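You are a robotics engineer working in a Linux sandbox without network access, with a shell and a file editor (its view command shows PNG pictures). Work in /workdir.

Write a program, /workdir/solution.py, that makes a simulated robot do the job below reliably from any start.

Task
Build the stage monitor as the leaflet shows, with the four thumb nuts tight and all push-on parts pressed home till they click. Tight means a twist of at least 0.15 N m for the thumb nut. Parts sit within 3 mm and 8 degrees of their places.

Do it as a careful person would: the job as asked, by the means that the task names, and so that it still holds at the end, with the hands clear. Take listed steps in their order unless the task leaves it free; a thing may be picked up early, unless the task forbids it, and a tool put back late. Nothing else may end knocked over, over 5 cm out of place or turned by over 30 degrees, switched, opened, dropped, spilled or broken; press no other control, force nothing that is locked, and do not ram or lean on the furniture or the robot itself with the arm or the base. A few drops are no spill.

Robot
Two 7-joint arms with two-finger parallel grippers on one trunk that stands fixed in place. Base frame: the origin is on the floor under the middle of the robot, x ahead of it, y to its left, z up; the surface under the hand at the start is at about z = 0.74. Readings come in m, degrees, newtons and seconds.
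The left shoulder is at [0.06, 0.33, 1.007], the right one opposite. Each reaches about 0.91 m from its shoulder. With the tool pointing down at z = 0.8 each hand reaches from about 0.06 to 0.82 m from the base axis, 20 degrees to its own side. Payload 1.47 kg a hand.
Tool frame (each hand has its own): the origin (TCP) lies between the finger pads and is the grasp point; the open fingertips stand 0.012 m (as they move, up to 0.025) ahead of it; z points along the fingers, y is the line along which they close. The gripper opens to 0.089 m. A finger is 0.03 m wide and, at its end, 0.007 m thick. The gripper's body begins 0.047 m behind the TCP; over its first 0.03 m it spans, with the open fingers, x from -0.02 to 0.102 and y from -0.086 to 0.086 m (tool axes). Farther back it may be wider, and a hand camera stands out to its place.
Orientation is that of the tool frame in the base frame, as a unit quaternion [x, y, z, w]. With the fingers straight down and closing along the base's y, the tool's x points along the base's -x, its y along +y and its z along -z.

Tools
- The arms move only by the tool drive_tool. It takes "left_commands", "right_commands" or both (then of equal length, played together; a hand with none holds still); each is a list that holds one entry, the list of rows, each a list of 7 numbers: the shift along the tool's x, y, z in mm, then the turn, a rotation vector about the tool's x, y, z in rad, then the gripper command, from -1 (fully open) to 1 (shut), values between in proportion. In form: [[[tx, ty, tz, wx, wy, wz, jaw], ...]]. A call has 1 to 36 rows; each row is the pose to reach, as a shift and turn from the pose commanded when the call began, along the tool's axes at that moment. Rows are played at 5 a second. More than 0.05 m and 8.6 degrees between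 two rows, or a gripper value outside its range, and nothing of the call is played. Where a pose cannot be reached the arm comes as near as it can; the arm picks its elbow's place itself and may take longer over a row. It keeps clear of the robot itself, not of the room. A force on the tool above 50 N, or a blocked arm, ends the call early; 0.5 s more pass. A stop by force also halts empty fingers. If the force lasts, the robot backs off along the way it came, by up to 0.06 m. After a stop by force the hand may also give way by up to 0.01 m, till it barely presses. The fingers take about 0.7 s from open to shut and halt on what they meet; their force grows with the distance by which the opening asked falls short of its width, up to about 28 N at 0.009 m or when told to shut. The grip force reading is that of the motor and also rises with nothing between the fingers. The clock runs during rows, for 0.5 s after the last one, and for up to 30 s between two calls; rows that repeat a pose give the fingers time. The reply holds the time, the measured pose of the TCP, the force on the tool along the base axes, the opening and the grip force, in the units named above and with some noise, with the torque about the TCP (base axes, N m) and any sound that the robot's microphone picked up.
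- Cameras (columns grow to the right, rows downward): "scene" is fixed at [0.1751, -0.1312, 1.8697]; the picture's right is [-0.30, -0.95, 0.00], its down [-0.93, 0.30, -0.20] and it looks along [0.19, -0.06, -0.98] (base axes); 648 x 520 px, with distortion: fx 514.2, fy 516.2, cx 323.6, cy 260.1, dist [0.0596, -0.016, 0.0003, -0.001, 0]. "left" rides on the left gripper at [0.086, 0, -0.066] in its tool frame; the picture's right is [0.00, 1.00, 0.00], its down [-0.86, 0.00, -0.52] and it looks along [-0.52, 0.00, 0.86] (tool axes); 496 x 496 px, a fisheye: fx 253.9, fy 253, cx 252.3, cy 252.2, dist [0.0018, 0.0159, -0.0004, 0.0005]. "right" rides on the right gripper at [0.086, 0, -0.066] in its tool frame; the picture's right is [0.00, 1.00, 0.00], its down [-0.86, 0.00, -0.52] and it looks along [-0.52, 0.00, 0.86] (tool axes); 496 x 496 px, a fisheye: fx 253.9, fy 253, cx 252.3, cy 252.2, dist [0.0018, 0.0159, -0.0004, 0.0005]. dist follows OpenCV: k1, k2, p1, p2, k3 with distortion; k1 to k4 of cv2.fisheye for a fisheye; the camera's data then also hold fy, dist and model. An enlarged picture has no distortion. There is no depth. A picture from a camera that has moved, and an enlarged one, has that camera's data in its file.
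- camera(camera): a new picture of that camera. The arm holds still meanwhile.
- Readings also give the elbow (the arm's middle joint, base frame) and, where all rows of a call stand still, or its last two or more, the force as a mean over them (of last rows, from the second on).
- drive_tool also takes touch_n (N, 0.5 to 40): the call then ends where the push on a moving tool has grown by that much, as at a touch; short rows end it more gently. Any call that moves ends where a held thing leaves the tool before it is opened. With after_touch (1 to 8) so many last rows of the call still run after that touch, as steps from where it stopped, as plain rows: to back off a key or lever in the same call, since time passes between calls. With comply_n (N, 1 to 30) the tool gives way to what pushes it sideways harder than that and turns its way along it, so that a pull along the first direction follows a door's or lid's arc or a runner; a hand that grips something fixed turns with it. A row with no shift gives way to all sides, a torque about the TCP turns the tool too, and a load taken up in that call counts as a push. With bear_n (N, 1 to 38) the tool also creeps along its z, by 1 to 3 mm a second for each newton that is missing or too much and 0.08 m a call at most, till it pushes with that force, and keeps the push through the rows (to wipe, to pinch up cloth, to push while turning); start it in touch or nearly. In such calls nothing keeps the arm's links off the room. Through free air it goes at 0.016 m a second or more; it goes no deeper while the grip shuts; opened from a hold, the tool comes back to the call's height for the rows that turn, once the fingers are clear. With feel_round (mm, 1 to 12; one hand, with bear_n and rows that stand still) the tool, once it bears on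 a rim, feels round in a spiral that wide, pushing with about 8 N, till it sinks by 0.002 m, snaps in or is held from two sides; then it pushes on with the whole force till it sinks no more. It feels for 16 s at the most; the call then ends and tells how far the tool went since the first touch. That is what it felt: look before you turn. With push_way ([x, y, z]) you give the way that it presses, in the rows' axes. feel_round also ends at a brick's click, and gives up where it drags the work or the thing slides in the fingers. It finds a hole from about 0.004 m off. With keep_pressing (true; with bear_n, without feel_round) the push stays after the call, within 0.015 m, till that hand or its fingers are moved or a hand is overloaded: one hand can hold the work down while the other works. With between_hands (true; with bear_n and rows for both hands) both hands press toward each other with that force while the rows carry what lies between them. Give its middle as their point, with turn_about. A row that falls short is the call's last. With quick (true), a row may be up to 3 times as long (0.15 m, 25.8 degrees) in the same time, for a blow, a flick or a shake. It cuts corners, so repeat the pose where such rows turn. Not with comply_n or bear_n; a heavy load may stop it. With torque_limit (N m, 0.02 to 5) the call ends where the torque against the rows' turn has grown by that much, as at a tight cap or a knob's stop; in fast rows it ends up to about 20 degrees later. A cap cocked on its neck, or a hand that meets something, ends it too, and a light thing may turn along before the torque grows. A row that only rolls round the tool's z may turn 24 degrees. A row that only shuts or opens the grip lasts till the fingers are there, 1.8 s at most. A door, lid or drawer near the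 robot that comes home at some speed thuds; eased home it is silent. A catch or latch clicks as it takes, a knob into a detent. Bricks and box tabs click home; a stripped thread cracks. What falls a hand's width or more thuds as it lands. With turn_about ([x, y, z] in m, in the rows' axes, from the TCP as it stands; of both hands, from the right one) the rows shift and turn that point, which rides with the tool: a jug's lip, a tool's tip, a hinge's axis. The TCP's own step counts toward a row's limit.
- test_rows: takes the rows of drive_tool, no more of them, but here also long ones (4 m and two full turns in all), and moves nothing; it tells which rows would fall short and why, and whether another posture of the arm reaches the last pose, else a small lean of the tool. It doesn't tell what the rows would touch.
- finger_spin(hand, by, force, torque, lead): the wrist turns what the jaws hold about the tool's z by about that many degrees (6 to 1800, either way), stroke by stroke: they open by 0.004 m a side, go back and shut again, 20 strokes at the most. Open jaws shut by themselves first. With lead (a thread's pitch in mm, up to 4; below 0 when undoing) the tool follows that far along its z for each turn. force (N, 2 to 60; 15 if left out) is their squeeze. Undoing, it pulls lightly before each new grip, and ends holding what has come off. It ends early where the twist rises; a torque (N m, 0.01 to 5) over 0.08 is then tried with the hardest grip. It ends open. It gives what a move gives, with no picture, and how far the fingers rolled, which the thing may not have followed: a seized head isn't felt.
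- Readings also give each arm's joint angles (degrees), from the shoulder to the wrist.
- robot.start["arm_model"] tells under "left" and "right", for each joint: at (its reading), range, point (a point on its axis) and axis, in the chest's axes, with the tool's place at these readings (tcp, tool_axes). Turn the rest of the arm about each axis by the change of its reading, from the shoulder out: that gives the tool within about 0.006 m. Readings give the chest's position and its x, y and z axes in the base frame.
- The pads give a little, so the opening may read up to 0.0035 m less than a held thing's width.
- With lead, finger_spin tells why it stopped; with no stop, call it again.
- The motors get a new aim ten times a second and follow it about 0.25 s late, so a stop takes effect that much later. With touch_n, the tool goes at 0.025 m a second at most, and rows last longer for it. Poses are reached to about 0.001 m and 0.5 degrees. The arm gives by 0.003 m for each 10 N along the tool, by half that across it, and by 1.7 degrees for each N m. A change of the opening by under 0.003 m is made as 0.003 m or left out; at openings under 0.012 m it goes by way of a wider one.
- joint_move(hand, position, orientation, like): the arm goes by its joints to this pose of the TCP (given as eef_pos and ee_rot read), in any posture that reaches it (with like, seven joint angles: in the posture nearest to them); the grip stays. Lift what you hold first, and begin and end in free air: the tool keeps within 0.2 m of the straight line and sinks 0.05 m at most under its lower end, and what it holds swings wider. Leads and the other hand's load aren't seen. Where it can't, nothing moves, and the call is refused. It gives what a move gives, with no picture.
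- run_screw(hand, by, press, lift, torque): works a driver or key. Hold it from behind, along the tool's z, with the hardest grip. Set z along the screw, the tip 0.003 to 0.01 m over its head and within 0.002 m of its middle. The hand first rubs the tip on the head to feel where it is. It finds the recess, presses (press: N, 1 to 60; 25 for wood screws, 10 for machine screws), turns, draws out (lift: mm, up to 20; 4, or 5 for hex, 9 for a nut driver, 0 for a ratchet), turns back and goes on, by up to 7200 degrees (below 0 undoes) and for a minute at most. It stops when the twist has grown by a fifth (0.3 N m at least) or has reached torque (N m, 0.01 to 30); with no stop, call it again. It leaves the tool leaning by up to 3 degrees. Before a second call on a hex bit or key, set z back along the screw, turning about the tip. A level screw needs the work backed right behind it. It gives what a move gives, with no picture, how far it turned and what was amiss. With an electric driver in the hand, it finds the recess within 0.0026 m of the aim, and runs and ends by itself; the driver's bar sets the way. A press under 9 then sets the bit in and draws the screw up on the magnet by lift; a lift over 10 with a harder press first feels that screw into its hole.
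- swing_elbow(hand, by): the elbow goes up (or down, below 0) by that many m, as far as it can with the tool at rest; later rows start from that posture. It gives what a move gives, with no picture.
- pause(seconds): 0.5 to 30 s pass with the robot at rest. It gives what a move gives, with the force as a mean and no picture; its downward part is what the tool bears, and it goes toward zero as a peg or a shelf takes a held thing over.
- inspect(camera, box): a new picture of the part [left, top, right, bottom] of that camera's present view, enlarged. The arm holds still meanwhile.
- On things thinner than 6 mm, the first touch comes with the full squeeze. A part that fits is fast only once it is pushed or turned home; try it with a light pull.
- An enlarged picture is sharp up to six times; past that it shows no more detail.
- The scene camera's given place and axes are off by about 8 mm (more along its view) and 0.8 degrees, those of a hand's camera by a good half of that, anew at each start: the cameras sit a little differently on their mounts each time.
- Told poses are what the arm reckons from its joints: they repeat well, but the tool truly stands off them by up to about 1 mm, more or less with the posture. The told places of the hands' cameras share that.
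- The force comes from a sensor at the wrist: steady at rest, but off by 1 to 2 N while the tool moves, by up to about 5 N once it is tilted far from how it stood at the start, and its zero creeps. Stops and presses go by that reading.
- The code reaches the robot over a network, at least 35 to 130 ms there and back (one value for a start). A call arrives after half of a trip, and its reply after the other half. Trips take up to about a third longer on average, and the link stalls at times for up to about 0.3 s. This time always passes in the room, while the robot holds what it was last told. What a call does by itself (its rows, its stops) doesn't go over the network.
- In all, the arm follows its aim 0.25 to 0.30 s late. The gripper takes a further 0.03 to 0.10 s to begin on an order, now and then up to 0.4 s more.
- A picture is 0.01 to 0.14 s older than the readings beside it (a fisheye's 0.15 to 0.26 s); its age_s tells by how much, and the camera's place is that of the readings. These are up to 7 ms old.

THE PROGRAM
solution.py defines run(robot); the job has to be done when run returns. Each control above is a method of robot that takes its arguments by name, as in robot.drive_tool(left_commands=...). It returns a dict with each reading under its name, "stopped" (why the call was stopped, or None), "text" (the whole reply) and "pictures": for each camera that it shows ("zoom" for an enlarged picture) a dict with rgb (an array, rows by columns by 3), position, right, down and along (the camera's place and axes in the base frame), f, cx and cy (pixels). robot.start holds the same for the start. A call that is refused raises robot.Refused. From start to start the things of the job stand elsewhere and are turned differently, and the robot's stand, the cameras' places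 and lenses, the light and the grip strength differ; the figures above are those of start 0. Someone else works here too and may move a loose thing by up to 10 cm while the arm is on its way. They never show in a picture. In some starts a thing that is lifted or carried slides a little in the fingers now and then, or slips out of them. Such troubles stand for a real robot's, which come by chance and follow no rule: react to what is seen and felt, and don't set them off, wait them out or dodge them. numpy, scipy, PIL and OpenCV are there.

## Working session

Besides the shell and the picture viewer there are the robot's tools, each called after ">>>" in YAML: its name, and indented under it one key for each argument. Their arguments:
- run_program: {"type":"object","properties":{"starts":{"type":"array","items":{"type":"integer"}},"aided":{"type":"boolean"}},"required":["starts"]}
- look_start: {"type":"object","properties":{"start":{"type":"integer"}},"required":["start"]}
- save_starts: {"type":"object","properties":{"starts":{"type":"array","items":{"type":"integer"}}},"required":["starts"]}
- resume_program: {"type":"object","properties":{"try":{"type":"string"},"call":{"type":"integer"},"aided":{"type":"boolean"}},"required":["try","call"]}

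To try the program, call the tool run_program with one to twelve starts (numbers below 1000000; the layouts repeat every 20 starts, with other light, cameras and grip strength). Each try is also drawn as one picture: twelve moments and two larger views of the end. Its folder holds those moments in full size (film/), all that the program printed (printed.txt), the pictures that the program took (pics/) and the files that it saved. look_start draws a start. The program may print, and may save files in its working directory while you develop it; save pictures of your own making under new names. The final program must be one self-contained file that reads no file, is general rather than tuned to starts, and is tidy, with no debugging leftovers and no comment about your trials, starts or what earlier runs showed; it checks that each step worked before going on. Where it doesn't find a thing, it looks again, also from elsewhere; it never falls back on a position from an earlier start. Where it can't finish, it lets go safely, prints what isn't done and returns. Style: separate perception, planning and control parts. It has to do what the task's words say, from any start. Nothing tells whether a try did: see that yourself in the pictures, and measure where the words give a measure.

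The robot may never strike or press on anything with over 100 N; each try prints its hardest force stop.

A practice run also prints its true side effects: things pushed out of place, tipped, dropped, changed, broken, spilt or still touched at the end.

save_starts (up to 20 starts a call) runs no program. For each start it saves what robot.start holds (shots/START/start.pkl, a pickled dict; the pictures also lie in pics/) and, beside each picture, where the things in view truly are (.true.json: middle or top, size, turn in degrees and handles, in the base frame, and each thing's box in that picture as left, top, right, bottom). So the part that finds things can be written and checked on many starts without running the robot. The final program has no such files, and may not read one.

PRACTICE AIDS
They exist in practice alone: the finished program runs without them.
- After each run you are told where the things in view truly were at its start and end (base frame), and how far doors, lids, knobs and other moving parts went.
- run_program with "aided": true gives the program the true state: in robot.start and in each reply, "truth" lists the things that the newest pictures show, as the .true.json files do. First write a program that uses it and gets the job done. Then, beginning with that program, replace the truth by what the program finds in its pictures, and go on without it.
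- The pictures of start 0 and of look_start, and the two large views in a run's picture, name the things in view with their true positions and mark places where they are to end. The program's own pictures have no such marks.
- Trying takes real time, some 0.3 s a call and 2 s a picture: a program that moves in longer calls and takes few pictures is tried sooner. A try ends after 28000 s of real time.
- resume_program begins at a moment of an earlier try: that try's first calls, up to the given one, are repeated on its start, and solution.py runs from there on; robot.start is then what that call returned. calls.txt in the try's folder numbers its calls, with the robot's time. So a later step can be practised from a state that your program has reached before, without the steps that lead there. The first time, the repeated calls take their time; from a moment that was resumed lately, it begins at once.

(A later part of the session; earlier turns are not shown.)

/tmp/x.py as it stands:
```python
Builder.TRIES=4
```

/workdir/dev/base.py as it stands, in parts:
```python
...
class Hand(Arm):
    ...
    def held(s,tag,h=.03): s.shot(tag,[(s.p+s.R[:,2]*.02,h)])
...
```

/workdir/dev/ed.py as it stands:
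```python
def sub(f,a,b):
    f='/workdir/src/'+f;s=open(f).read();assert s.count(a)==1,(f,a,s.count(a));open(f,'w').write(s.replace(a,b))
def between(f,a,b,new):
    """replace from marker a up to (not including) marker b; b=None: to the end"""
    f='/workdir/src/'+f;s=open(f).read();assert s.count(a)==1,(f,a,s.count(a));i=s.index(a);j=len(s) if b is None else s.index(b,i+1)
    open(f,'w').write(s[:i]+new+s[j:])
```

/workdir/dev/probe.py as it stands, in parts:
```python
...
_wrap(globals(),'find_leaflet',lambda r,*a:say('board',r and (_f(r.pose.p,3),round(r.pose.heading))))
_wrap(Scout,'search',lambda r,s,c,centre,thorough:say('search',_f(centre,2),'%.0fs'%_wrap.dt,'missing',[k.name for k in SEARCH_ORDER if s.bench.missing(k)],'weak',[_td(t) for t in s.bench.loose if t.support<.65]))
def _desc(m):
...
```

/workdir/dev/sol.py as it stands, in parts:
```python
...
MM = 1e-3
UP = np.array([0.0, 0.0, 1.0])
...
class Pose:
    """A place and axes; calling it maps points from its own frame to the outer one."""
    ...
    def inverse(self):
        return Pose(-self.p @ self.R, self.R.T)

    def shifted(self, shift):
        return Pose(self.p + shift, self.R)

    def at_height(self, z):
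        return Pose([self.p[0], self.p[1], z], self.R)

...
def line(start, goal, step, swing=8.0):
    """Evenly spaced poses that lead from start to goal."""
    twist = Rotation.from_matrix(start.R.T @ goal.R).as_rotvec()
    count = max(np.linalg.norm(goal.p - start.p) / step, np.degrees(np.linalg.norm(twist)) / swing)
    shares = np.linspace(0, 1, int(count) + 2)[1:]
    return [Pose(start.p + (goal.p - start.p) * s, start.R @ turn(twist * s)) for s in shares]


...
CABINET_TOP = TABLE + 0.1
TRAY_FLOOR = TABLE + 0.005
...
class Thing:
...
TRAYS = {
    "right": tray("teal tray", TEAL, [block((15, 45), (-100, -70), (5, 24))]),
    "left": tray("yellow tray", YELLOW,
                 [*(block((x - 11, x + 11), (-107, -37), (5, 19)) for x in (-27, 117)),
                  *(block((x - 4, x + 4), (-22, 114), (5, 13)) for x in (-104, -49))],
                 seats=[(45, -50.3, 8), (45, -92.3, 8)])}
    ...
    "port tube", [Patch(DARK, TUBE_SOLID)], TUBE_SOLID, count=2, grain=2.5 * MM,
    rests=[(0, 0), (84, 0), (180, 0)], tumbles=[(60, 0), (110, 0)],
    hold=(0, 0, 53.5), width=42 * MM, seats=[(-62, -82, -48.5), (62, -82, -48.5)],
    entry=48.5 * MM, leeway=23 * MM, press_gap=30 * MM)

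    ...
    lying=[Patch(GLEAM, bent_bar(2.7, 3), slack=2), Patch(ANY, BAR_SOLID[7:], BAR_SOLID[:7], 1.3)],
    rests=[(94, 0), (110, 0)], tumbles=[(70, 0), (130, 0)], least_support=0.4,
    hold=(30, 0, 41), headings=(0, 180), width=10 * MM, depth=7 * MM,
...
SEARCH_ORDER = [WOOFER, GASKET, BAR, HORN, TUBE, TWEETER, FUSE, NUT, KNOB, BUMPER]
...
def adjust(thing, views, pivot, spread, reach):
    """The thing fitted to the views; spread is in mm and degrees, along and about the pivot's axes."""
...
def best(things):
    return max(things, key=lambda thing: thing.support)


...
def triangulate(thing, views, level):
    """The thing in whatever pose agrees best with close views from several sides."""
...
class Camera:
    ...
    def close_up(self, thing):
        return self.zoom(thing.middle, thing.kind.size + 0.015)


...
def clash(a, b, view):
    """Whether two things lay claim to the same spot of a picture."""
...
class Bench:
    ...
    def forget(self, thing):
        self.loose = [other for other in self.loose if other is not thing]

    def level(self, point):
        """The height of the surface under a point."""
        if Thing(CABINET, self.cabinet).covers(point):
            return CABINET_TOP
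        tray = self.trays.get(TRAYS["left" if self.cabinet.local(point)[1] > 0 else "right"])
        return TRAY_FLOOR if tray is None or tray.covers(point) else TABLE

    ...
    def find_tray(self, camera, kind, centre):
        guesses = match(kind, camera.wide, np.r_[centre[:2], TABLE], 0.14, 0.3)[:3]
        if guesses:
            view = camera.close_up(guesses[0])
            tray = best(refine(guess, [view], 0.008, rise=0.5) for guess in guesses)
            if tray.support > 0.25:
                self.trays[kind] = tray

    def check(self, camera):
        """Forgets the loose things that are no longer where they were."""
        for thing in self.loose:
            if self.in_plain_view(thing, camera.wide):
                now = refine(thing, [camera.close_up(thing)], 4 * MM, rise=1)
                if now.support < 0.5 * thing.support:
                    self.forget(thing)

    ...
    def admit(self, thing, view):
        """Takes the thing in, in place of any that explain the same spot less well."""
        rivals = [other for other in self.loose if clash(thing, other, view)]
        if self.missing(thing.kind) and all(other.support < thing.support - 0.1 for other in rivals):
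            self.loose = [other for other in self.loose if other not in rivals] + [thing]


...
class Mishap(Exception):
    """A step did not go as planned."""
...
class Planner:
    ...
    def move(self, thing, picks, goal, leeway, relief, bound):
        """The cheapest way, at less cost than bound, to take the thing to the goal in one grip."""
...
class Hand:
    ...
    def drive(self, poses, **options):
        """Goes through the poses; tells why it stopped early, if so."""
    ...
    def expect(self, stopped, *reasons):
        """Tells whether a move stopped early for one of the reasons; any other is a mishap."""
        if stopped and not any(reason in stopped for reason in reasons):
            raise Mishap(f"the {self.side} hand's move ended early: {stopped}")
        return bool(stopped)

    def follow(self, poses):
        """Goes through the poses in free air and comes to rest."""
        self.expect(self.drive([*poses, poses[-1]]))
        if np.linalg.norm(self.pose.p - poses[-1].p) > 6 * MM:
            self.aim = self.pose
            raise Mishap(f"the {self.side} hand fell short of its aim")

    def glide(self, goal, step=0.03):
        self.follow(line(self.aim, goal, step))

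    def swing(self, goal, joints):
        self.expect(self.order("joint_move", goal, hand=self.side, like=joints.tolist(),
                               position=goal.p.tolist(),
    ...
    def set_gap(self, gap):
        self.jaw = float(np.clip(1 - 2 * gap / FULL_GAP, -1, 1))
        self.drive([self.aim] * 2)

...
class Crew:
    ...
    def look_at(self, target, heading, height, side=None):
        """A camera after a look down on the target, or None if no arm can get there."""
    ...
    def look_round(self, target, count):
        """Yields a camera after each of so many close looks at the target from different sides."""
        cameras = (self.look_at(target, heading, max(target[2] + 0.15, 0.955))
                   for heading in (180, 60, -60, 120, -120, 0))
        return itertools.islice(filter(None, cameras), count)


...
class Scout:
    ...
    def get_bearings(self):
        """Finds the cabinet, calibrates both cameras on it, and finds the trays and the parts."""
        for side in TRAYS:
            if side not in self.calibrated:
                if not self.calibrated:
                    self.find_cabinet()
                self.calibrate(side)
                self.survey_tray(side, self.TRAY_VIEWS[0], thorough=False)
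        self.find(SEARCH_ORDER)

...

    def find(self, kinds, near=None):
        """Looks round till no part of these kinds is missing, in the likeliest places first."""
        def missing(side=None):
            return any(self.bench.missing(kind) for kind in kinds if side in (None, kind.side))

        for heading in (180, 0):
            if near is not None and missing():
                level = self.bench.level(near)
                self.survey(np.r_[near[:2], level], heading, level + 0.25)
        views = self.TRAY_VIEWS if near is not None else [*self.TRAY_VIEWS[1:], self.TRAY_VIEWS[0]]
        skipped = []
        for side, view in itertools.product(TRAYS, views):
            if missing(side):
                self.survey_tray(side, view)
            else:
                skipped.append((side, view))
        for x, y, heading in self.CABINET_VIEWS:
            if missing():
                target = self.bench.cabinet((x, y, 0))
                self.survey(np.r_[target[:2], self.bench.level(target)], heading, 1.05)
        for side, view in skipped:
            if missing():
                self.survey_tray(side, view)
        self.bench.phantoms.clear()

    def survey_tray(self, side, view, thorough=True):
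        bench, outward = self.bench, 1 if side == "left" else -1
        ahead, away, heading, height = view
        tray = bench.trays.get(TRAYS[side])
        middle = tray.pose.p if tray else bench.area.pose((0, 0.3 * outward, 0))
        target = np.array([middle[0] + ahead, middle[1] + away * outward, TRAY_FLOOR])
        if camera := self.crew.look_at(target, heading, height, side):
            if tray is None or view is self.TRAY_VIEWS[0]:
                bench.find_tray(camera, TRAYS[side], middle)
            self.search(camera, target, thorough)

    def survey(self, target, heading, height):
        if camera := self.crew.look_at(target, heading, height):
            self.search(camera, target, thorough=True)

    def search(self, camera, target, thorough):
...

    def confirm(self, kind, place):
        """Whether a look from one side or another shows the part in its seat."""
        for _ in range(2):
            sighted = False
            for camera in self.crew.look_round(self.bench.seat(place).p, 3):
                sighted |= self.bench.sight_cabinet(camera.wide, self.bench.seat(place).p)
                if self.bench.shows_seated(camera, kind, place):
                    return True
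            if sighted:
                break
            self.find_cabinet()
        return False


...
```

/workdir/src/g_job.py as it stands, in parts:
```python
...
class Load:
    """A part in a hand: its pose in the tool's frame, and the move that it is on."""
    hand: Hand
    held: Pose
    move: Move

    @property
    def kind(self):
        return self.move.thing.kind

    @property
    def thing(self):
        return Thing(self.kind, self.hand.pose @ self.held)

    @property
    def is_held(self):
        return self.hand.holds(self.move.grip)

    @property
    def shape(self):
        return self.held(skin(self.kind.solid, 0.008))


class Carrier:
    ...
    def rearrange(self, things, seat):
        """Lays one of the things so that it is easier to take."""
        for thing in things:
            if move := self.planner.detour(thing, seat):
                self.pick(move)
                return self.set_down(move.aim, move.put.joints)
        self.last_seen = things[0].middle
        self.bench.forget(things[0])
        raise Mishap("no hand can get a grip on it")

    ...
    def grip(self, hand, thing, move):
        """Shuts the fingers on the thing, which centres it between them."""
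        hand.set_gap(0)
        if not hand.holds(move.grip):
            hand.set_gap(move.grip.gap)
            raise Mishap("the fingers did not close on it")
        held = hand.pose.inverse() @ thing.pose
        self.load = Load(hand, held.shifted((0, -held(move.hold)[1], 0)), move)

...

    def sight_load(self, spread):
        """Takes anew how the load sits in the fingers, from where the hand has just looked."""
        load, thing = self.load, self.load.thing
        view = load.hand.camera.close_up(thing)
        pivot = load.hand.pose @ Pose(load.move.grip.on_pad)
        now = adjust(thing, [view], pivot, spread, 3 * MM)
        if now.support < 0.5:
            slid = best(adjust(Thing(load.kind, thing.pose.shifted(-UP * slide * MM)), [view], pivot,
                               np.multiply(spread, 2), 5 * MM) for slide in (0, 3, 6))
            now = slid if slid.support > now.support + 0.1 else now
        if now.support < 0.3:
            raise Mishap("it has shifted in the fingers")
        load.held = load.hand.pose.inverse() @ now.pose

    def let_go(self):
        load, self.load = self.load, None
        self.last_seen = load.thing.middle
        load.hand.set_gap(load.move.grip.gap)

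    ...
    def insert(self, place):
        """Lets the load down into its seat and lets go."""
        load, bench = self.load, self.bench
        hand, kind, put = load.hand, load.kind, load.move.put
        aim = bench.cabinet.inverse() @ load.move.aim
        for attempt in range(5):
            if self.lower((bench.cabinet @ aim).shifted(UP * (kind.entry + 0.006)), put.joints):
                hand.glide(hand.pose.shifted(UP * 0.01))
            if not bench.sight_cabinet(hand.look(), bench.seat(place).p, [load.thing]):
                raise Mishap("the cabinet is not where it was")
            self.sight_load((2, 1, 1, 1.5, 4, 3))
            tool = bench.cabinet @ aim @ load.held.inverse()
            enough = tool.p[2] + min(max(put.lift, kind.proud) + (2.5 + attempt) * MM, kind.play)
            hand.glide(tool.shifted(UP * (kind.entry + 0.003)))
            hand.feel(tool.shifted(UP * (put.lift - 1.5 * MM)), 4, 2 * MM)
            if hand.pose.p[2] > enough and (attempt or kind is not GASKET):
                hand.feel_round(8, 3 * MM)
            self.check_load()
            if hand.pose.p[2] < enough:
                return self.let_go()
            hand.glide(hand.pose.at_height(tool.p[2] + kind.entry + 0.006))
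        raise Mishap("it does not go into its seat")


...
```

```bash
cd /workdir; for k in "port tube" gasket woofer "thumb nut" tweeter horn "guard bar" fuse "level knob" bumper; do echo -n "$k: "; grep -h "^seated $k" runs/018_*/log.txt | grep True | grep -o "s[01]\.[0-9]*" | sort | awk '{a[NR]=$1} END{print NR, a[1],a[2],a[3],a[int(NR/2)],a[NR]}'; done; grep -h "feel" runs/018_start4[1567]/log.txt | grep -v T$ | awk '{s=$4; gsub(/[\[\]]/,""); print sqrt(s*s+$6*$6+$7*$7)}' | sort -n | awk '{a[NR]=$1} END{print NR,a[int(NR/2)],a[int(NR*.9)],a[int(NR*.97)],a[NR]}'
```

```text
port tube: 0     
gasket: 0     
woofer: 0     
thumb nut: 0     
tweeter: 0     
horn: 0     
guard bar: 0     
fuse: 0     
level knob: 0     
bumper: 0     
149 0.3 531.159 630.871 781.556
```

```bash
cd /workdir; ls runs/018_start41; grep -a -m3 "study" runs/018_start4[02]/log.txt | cut -c1-200; grep -a -m3 "seated" runs/018_start41/log.txt; grep -a -m5 "feel" runs/018_start41/log.txt
```

```text
calls.txt
film
film.png
log.pkl
log.txt
pics
printed.txt
solution.py
runs/018_start40/log.txt:# study horn [390 -670 752] t0 s0.69 [57, 61, 65] -> horn [390 -670 752] t2 s0.84 2.6s
runs/018_start40/log.txt:# study bumper [280 -621 753] t0 s0.68 [69, 73, 77] -> bumper [280 -621 754] t3 s0.90 2.4s
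runs/018_start40/log.txt:# study gasket [440 -142 843] t0 s0.40 [224, 228, 232] -> gasket [440 -142 842] t1 s0.29 9.2s
runs/018_start42/log.txt:# study guard bar [507 237 751] t107 s0.55 [87, 91, 95] -> guard bar [507 237 751] t114 s0.56 23.0s
runs/018_start42/log.txt:# study fuse [644 -489 748] t90 s0.97 [144, 148, 152] -> fuse [644 -490 750] t90 s0.85 4.0s
runs/018_start42/log.txt:# study gasket [340 240 762] t16 s0.47 [259, 263, 267] -> gasket [342 245 752] t9 s0.77 8.4s
# seated port tube 337 True s1.00 [0.1 -0.1 1.8] t0.0
# seated port tube 348 True s1.00 [-0.2 -0.3 -0.9] t0.2
# seated port tube 374 True s1.00 [-0.5 -0.6 -0.1] t0.4
#    feel 5 short -0.0 side [-0.4 0.0] 
#    feel 4 short 1.6 side [-0.6 0.1] T
#    feel 4 short 5.9 side [0.9 -0.1] T
#    feel 4 short 4.6 side [-1.2 0.6] T
#    feel 5 short -0.0 side [-0.3 0.2] 
```

```bash
cd /workdir; grep -ah "^# study" runs/018_*/log.txt | grep -E "s0\.[5-9][0-9] [0-9.]+s$" | sed 's/.*-> //' | awk '{$NF="";print}' | sort | cut -c1-60 | paste - - | head -50;  for k in "port tube" gasket woofer "thumb nut" tweeter horn "guard bar" fuse "level knob" bumper; do echo -n "$k: "; grep -ah "^# seated $k" runs/018_*/log.txt | grep True | grep -o "s[01]\.[0-9]*" | sort | awk '{a[NR]=$1} END{print NR, a[1],a[2],a[3],a[int(NR/2)],a[NR]}'; done; grep -ah "^#    feel" runs/018_start4[1567]/log.txt | grep -v T$ | tr -d '[]' | awk '{print sqrt($5*$5+$7*$7+$8*$8)}' | sort -n | awk '{a[NR]=$1} END{print NR,a[int(NR/2)],a[int(NR*.9)],a[int(NR*.97)],a[NR]}'
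```

```text
bumper [280 -621 754] t3 s0.90 	bumper [360 -714 754] t2 s0.93 
bumper [681 -630 771] t159 s0.67 	fuse [403 -629 756] t96 s0.80 
fuse [494 -701 755] t89 s0.87 	fuse [511 -776 754] t90 s0.87 
fuse [584 -467 754] t87 s0.82 	fuse [629 -539 758] t104 s0.77 
fuse [644 -490 750] t90 s0.85 	gasket [188 264 744] t0 s0.75 
gasket [290 245 751] t7 s0.77 	gasket [291 252 751] t8 s0.82 
gasket [342 245 752] t9 s0.77 	gasket [344 249 752] t9 s0.83 
gasket [351 208 756] t1 s0.79 	gasket [364 -4 759] t5 s0.82 
gasket [417 110 756] t0 s0.82 	gasket [419 73 780] t24 s0.83 
gasket [440 82 773] t26 s0.85 	gasket [462 -450 743] t0 s0.72 
gasket [462 -450 743] t0 s0.80 	gasket [469 103 763] t13 s0.82 
gasket [527 -126 774] t32 s0.81 	gasket [581 -128 774] t33 s0.85 
guard bar [479 -117 772] t28 s0.64 	guard bar [480 -114 773] t39 s0.82 
guard bar [480 -115 774] t37 s0.77 	guard bar [480 -117 772] t28 s0.59 
guard bar [507 237 751] t114 s0.56 	guard bar [514 -58 772] t1 s0.75 
guard bar [529 8 754] t87 s0.55 	guard bar [570 -62 768] t85 s0.73 
horn [390 -670 752] t2 s0.84 	horn [525 -599 758] t1 s0.78 
horn [618 -581 758] t0 s0.87 	level knob [264 -18 773] t87 s0.51 
level knob [264 40 773] t100 s0.52 	level knob [310 -403 758] t103 s0.68 
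level knob [440 -24 762] t99 s0.64 	level knob [678 35 754] t91 s0.51 
level knob [678 36 755] t93 s0.52 	port tube [458 -499 764] t84 s0.90 
port tube [488 -527 763] t85 s0.96 	port tube [513 -497 765] t84 s0.78 
port tube [546 -539 774] t0 s0.83 	port tube [586 -602 775] t0 s0.87 
port tube [619 -666 763] t84 s0.88 	port tube [627 -565 764] t84 s0.93 
port tube [637 -600 775] t0 s0.54 	port tube [637 -600 775] t0 s0.55 
port tube [638 -600 775] t0 s0.57 	thumb nut [215 -600 750] t86 s0.54 
thumb nut [266 -103 763] t95 s0.59 	thumb nut [268 -446 763] t84 s0.60 
thumb nut [277 -17 749] t96 s0.54 	thumb nut [375 -289 849] t84 s0.57 
thumb nut [383 -612 751] t1 s0.91 	thumb nut [413 -694 752] t2 s0.95 
thumb nut [492 -746 753] t1 s0.92 	thumb nut [513 -676 752] t1 s0.93 
thumb nut [543 -491 850] t103 s0.93 	thumb nut [565 -39 758] t77 s0.57 
thumb nut [631 -22 749] t84 s0.70 	thumb nut [693 109 769] t60 s0.86 
thumb nut [715 55 756] t111 s0.60 	thumb nut [727 47 756] t58 s0.79 
port tube: 50 s0.88 s1.00 s1.00 s1.00 s1.00
gasket: 5 s0.76 s0.87 s0.89 s0.87 s0.92
woofer: 5 s0.88 s0.88 s0.92 s0.88 s0.95
thumb nut: 40 s0.91 s0.91 s0.92 s0.95 s0.99
tweeter: 5 s1.00 s1.00 s1.00 s1.00 s1.00
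horn: 10 s0.83 s0.87 s0.90 s0.92 s1.00
guard bar: 21 s0.72 s0.74 s0.76 s0.80 s0.93
fuse: 10 s0.98 s0.98 s1.00 s1.00 s1.00
level knob: 10 s0.94 s0.95 s0.96 s0.97 s0.99
bumper: 40 s1.00 s1.00 s1.00 s1.00 s1.00
125 0.447214 0.818535 1.17473 2.64764
```

```bash
cd /workdir/dev && cat > /tmp/e1.py <<'EOF'
from ed import *
between('e_hand.py','    def follow(self, poses):','    def glide(','''    def follow(self, poses):
        """Goes through the poses in free air and comes to rest."""
        goal = poses[-1]
        for tolerance in (1.5 * MM, 6 * MM):
            self.expect(self.drive([*poses, goal]))
            if np.linalg.norm(self.pose.p - goal.p) < tolerance:
                return
            # A push leaves the commanded pose off the one that was read; in free air they agree.
            self.aim, poses = self.pose, line(self.pose, goal, 0.03)
        raise Mishap(f"the {self.side} hand fell short of its aim")

''')
sub('b_things.py','entry=48.5 * MM, leeway=23 * MM, press_gap=30 * MM)','entry=48.5 * MM, leeway=23 * MM, press_gap=34 * MM)')
sub('b_things.py','tumbles=[(60, 0), (110, 0)],\n    hold=(0, 0, 53.5)','tumbles=[(60, 0), (110, 0)], least_support=0.5,\n    hold=(0, 0, 53.5)')
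sub('b_things.py','tumbles=[(70, 0), (130, 0)], least_support=0.4,','tumbles=[(70, 0), (130, 0)], least_support=0.5,')
sub('b_things.py','''    @property
    def pieces(self):
        return [self.pose(piece) for piece in self.kind.solid]
''','''    @property
    def has_tumbled(self):
        return all(abs(self.tilt - tilt) > 20 for tilt, _ in self.kind.rests)

    @property
    def pieces(self):
        return [self.pose(piece) for piece in self.kind.solid]
''')
between('g_job.py','    def sight_load(self, spread):','    def let_go(','''    def sight_load(self, spread, margin=0.3):
        """Takes anew how the load sits in the fingers, from where the hand has just looked.

        That it has slid far is believed only if this fits better by the margin.
        """
        load = self.load
        thing = Thing(load.kind, load.hand.pose @ load.gripped)
        view = load.hand.camera.close_up(thing)
        pivot = load.hand.pose @ Pose(load.move.grip.on_pad)
        now = adjust(thing, [view], pivot, spread, 3 * MM)
        if now.support < 0.55:
            slid = best(adjust(Thing(load.kind, thing.pose.shifted(-UP * slide * MM)), [view], pivot,
                               np.multiply(spread, 2), 5 * MM) for slide in (0, 3, 6))
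            if now.support < 0.3 or slid.support > now.support + margin:
                now = slid
        if now.support < 0.3:
            raise Mishap("it has shifted in the fingers")
        load.held = load.hand.pose.inverse() @ now.pose

''')
sub('g_job.py','''    """A part in a hand: its pose in the tool's frame, and the move that it is on."""
    hand: Hand
    held: Pose
    move: Move
''','''    """A part in a hand, and the move that it is on."""
    hand: Hand
    move: Move
    gripped: Pose  # in the tool's frame, as the fingers shut on it
    held: Pose  # likewise, as it was last seen
''')
sub('g_job.py','''        self.load = Load(hand, held.shifted((0, -held(move.hold)[1], 0)), move)''','''        held = held.shifted((0, -held(move.hold)[1], 0))
        self.load = Load(hand, move, held, held)''')
sub('g_job.py','self.sight_load((2, 1, 1, 1.5, 4, 3))','self.sight_load((2, 1, 1, 1.5, 4, 3), 0.05 if attempt % 2 else 0.3)')
sub('g_job.py','''        self.bench.forget(things[0])
        raise Mishap("no hand''','''        self.bench.distrust(things[0])
        raise Mishap("no hand''')
sub('g_job.py','''            hand.set_gap(move.grip.gap)
            raise Mishap("the fingers did not close on it")''','''            hand.set_gap(move.grip.gap)
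            self.bench.distrust(thing)
            raise Mishap("the fingers did not close on it")''')
sub('c3_bench.py','''    def level(self, point):''','''    def distrust(self, thing):
        """Forgets a thing that could not be taken; the next search passes over an unlikely one."""
        self.forget(thing)
        if thing.has_tumbled:
            self.phantoms.append(replace(thing, support=0))

    def level(self, point):''')
between('f_scout.py','    def find(self, kinds, near=None):','    def confirm(','''    def find(self, kinds, near=None):
        """Looks round till no part of these kinds is missing, in the likeliest places first."""
        def missing(side=None):
            return any(self.bench.missing(kind) for kind in kinds if side in (None, kind.side))

        for heading in (180, 0):
            if near is not None and missing():
                level = self.bench.level(near)
                self.survey(kinds, np.r_[near[:2], level], heading, level + 0.25)
        views = self.TRAY_VIEWS if near is not None else [*self.TRAY_VIEWS[1:], self.TRAY_VIEWS[0]]
        skipped = []
        for side, view in itertools.product(TRAYS, views):
            if missing(side):
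                self.survey_tray(kinds, side, view)
            else:
                skipped.append((side, view))
        for x, y, heading in self.CABINET_VIEWS:
            if missing():
                target = self.bench.cabinet((x, y, 0))
                self.survey(kinds, np.r_[target[:2], self.bench.level(target)], heading, 1.05)
        for side, view in skipped:
            if missing():
                self.survey_tray(kinds, side, view)
        self.bench.phantoms.clear()

    def survey_tray(self, kinds, side, view, thorough=True):
        bench, outward = self.bench, 1 if side == "left" else -1
        ahead, away, heading, height = view
        tray = bench.trays.get(TRAYS[side])
        middle = tray.pose.p if tray else bench.area.pose((0, 0.3 * outward, 0))
        target = np.array([middle[0] + ahead, middle[1] + away * outward, TRAY_FLOOR])
        if camera := self.crew.look_at(target, heading, height, side):
            if tray is None or view is self.TRAY_VIEWS[0]:
                bench.find_tray(camera, TRAYS[side], middle)
            self.search(kinds, camera, target, thorough)

    def survey(self, kinds, target, heading, height):
        if camera := self.crew.look_at(target, heading, height):
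            self.search(kinds, camera, target, thorough=True)

    def search(self, kinds, camera, target, thorough):
        """Searches the camera's view round the target for missing parts of these kinds.

        A thorough search also takes in the cabinet's top and things that have tumbled.
        Parts of other kinds are noted where they are plain to see.
        """
        bench = self.bench
        near_cabinet = np.linalg.norm((target - bench.cabinet.p)[:2]) < 0.25
        bench.check(camera)
        for kind in SEARCH_ORDER:
            sought = thorough and kind in kinds
            if sought or kind.side == camera.side:
                bench.search(camera, kind, np.r_[target[:2], TRAY_FLOOR], sought)
            if sought and near_cabinet:
                bench.search(camera, kind, bench.cabinet.at_height(CABINET_TOP).p, sought)
        doubts, bench.doubts, wide = bench.doubts, [], camera.wide
        for doubt in sorted(doubts, key=lambda doubt: -doubt.support):
            if (doubt.kind in kinds and bench.missing(doubt.kind)
                    and not any(clash(doubt, thing, wide) for thing in bench.loose)):
                self.study(doubt, wide)

    def study(self, doubt, wide):
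        """Takes in a thing that one view suggests, if close looks from three sides bear it out."""
        views = [camera.close_up(doubt) for camera in self.crew.look_round(doubt.middle, 3)]
        thing = triangulate(doubt, views, self.bench.level(doubt.middle)) if views else doubt
        if thing.support > thing.kind.least_support + 0.18 * thing.has_tumbled:
            self.bench.admit(thing, wide)
        else:
            self.bench.phantoms.append(replace(doubt, support=0))

''')
sub('f_scout.py','self.survey_tray(side, self.TRAY_VIEWS[0], thorough=False)','self.survey_tray(SEARCH_ORDER, side, self.TRAY_VIEWS[0], thorough=False)')
EOF
PYTHONPATH=. python3 /tmp/e1.py && sed -i "s/_wrap(Scout,'search',lambda r,s,c,centre,thorough:/_wrap(Scout,'search',lambda r,s,kinds,c,centre,thorough:/" probe.py && ./build.sh dev/probe.py /tmp/x.py && cat wrap.py && grep -n "Load(" *.py | grep -v sol.py
```

```text
# ---------------------------------------------------------------- dev logging
import pickle as _pk, time as _tm, traceback as _tb
class Logged:
    def __init__(s,r):
        s._r=r;s.start=r.start;s.Refused=r.Refused;s.n=0;s.t=r.start['t'];s.log=[('start',{},s.strip(r.start))];s.f=open('log.txt','w');s.w0=_tm.time();s.notes=[]
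        Logged.me=s
    def strip(s,r):
        o={k:v for k,v in r.items() if k!='pictures'}
        o['pictures']={c:{k:v for k,v in p.items() if k!='rgb'} for c,p in r.get('pictures',{}).items()}
        return o
    def say(s,*a): s.f.write('# '+' '.join(map(str,a))+'\n');s.f.flush()
    def note(s,tag,**kw): s.notes.append((s.n,tag,kw))
    def save(s,end=True):
        _pk.dump((s.log,s.notes),open('log.pkl','wb'));end and s.say('wall %.0f sim %.0f calls %d'%(_tm.time()-s.w0,s.t,s.n))
    def __getattr__(s,k):
        def f(**kw):
            try: r=getattr(s._r,k)(**kw)
            except s.Refused as e:
                s.say('REFUSED',k,str(e)[:300]);raise
            s.n+=1;s.t=r.get('t',s.t);s.log.append((k,kw,s.strip(r)))
            if k not in('camera','inspect'):
                h=kw.get('hand') or ('left' if 'left_commands' in kw else 'right')
                ex=[l[:200] for l in r['text'].split('\n') if not l.startswith(('left_','right_','chest','t:','stops so far','stopped in row','truth')) and 'joints allow' not in l]
                st=r['stopped'];st='' if not st else 'TOUCH' if 'changed' in st else st[:110]
                R=Rotation.from_quat(r[h+'_ee_rot']).as_matrix() if h+'_ee_rot' in r else None
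                if R is not None: s.f.write('%d %.0f %s %s p %s h%.0f t%.0f F %s gap %.1f %s %s %s\n'%(s.n,s.t,h[0],k[:5],np.round(np.array(r[h+'_eef_pos'])*1e3,1).tolist(),bearing(R[:,0]),angle_between(R[:,2],-UP),np.round(r[h+'_contact_force']).astype(int).tolist(),r[h+'_finger_gap']*1e3,{a:b for a,b in kw.items() if a not in('hand','position','orientation','like','left_commands','right_commands')} or '',st,ex or ''));s.f.flush()
            return r
        return f
def say(*a): Logged.me.say(*a)
def note(tag,**kw): Logged.me.note(tag,**kw)
_inner=run
_print=print
def print(*a):
    say('>>',*a)
def run(robot):
    robot=Logged(robot)
    try: _inner(robot)
    except Exception:
        say(_tb.format_exc());_print(_tb.format_exc())
    finally: robot.save()
```

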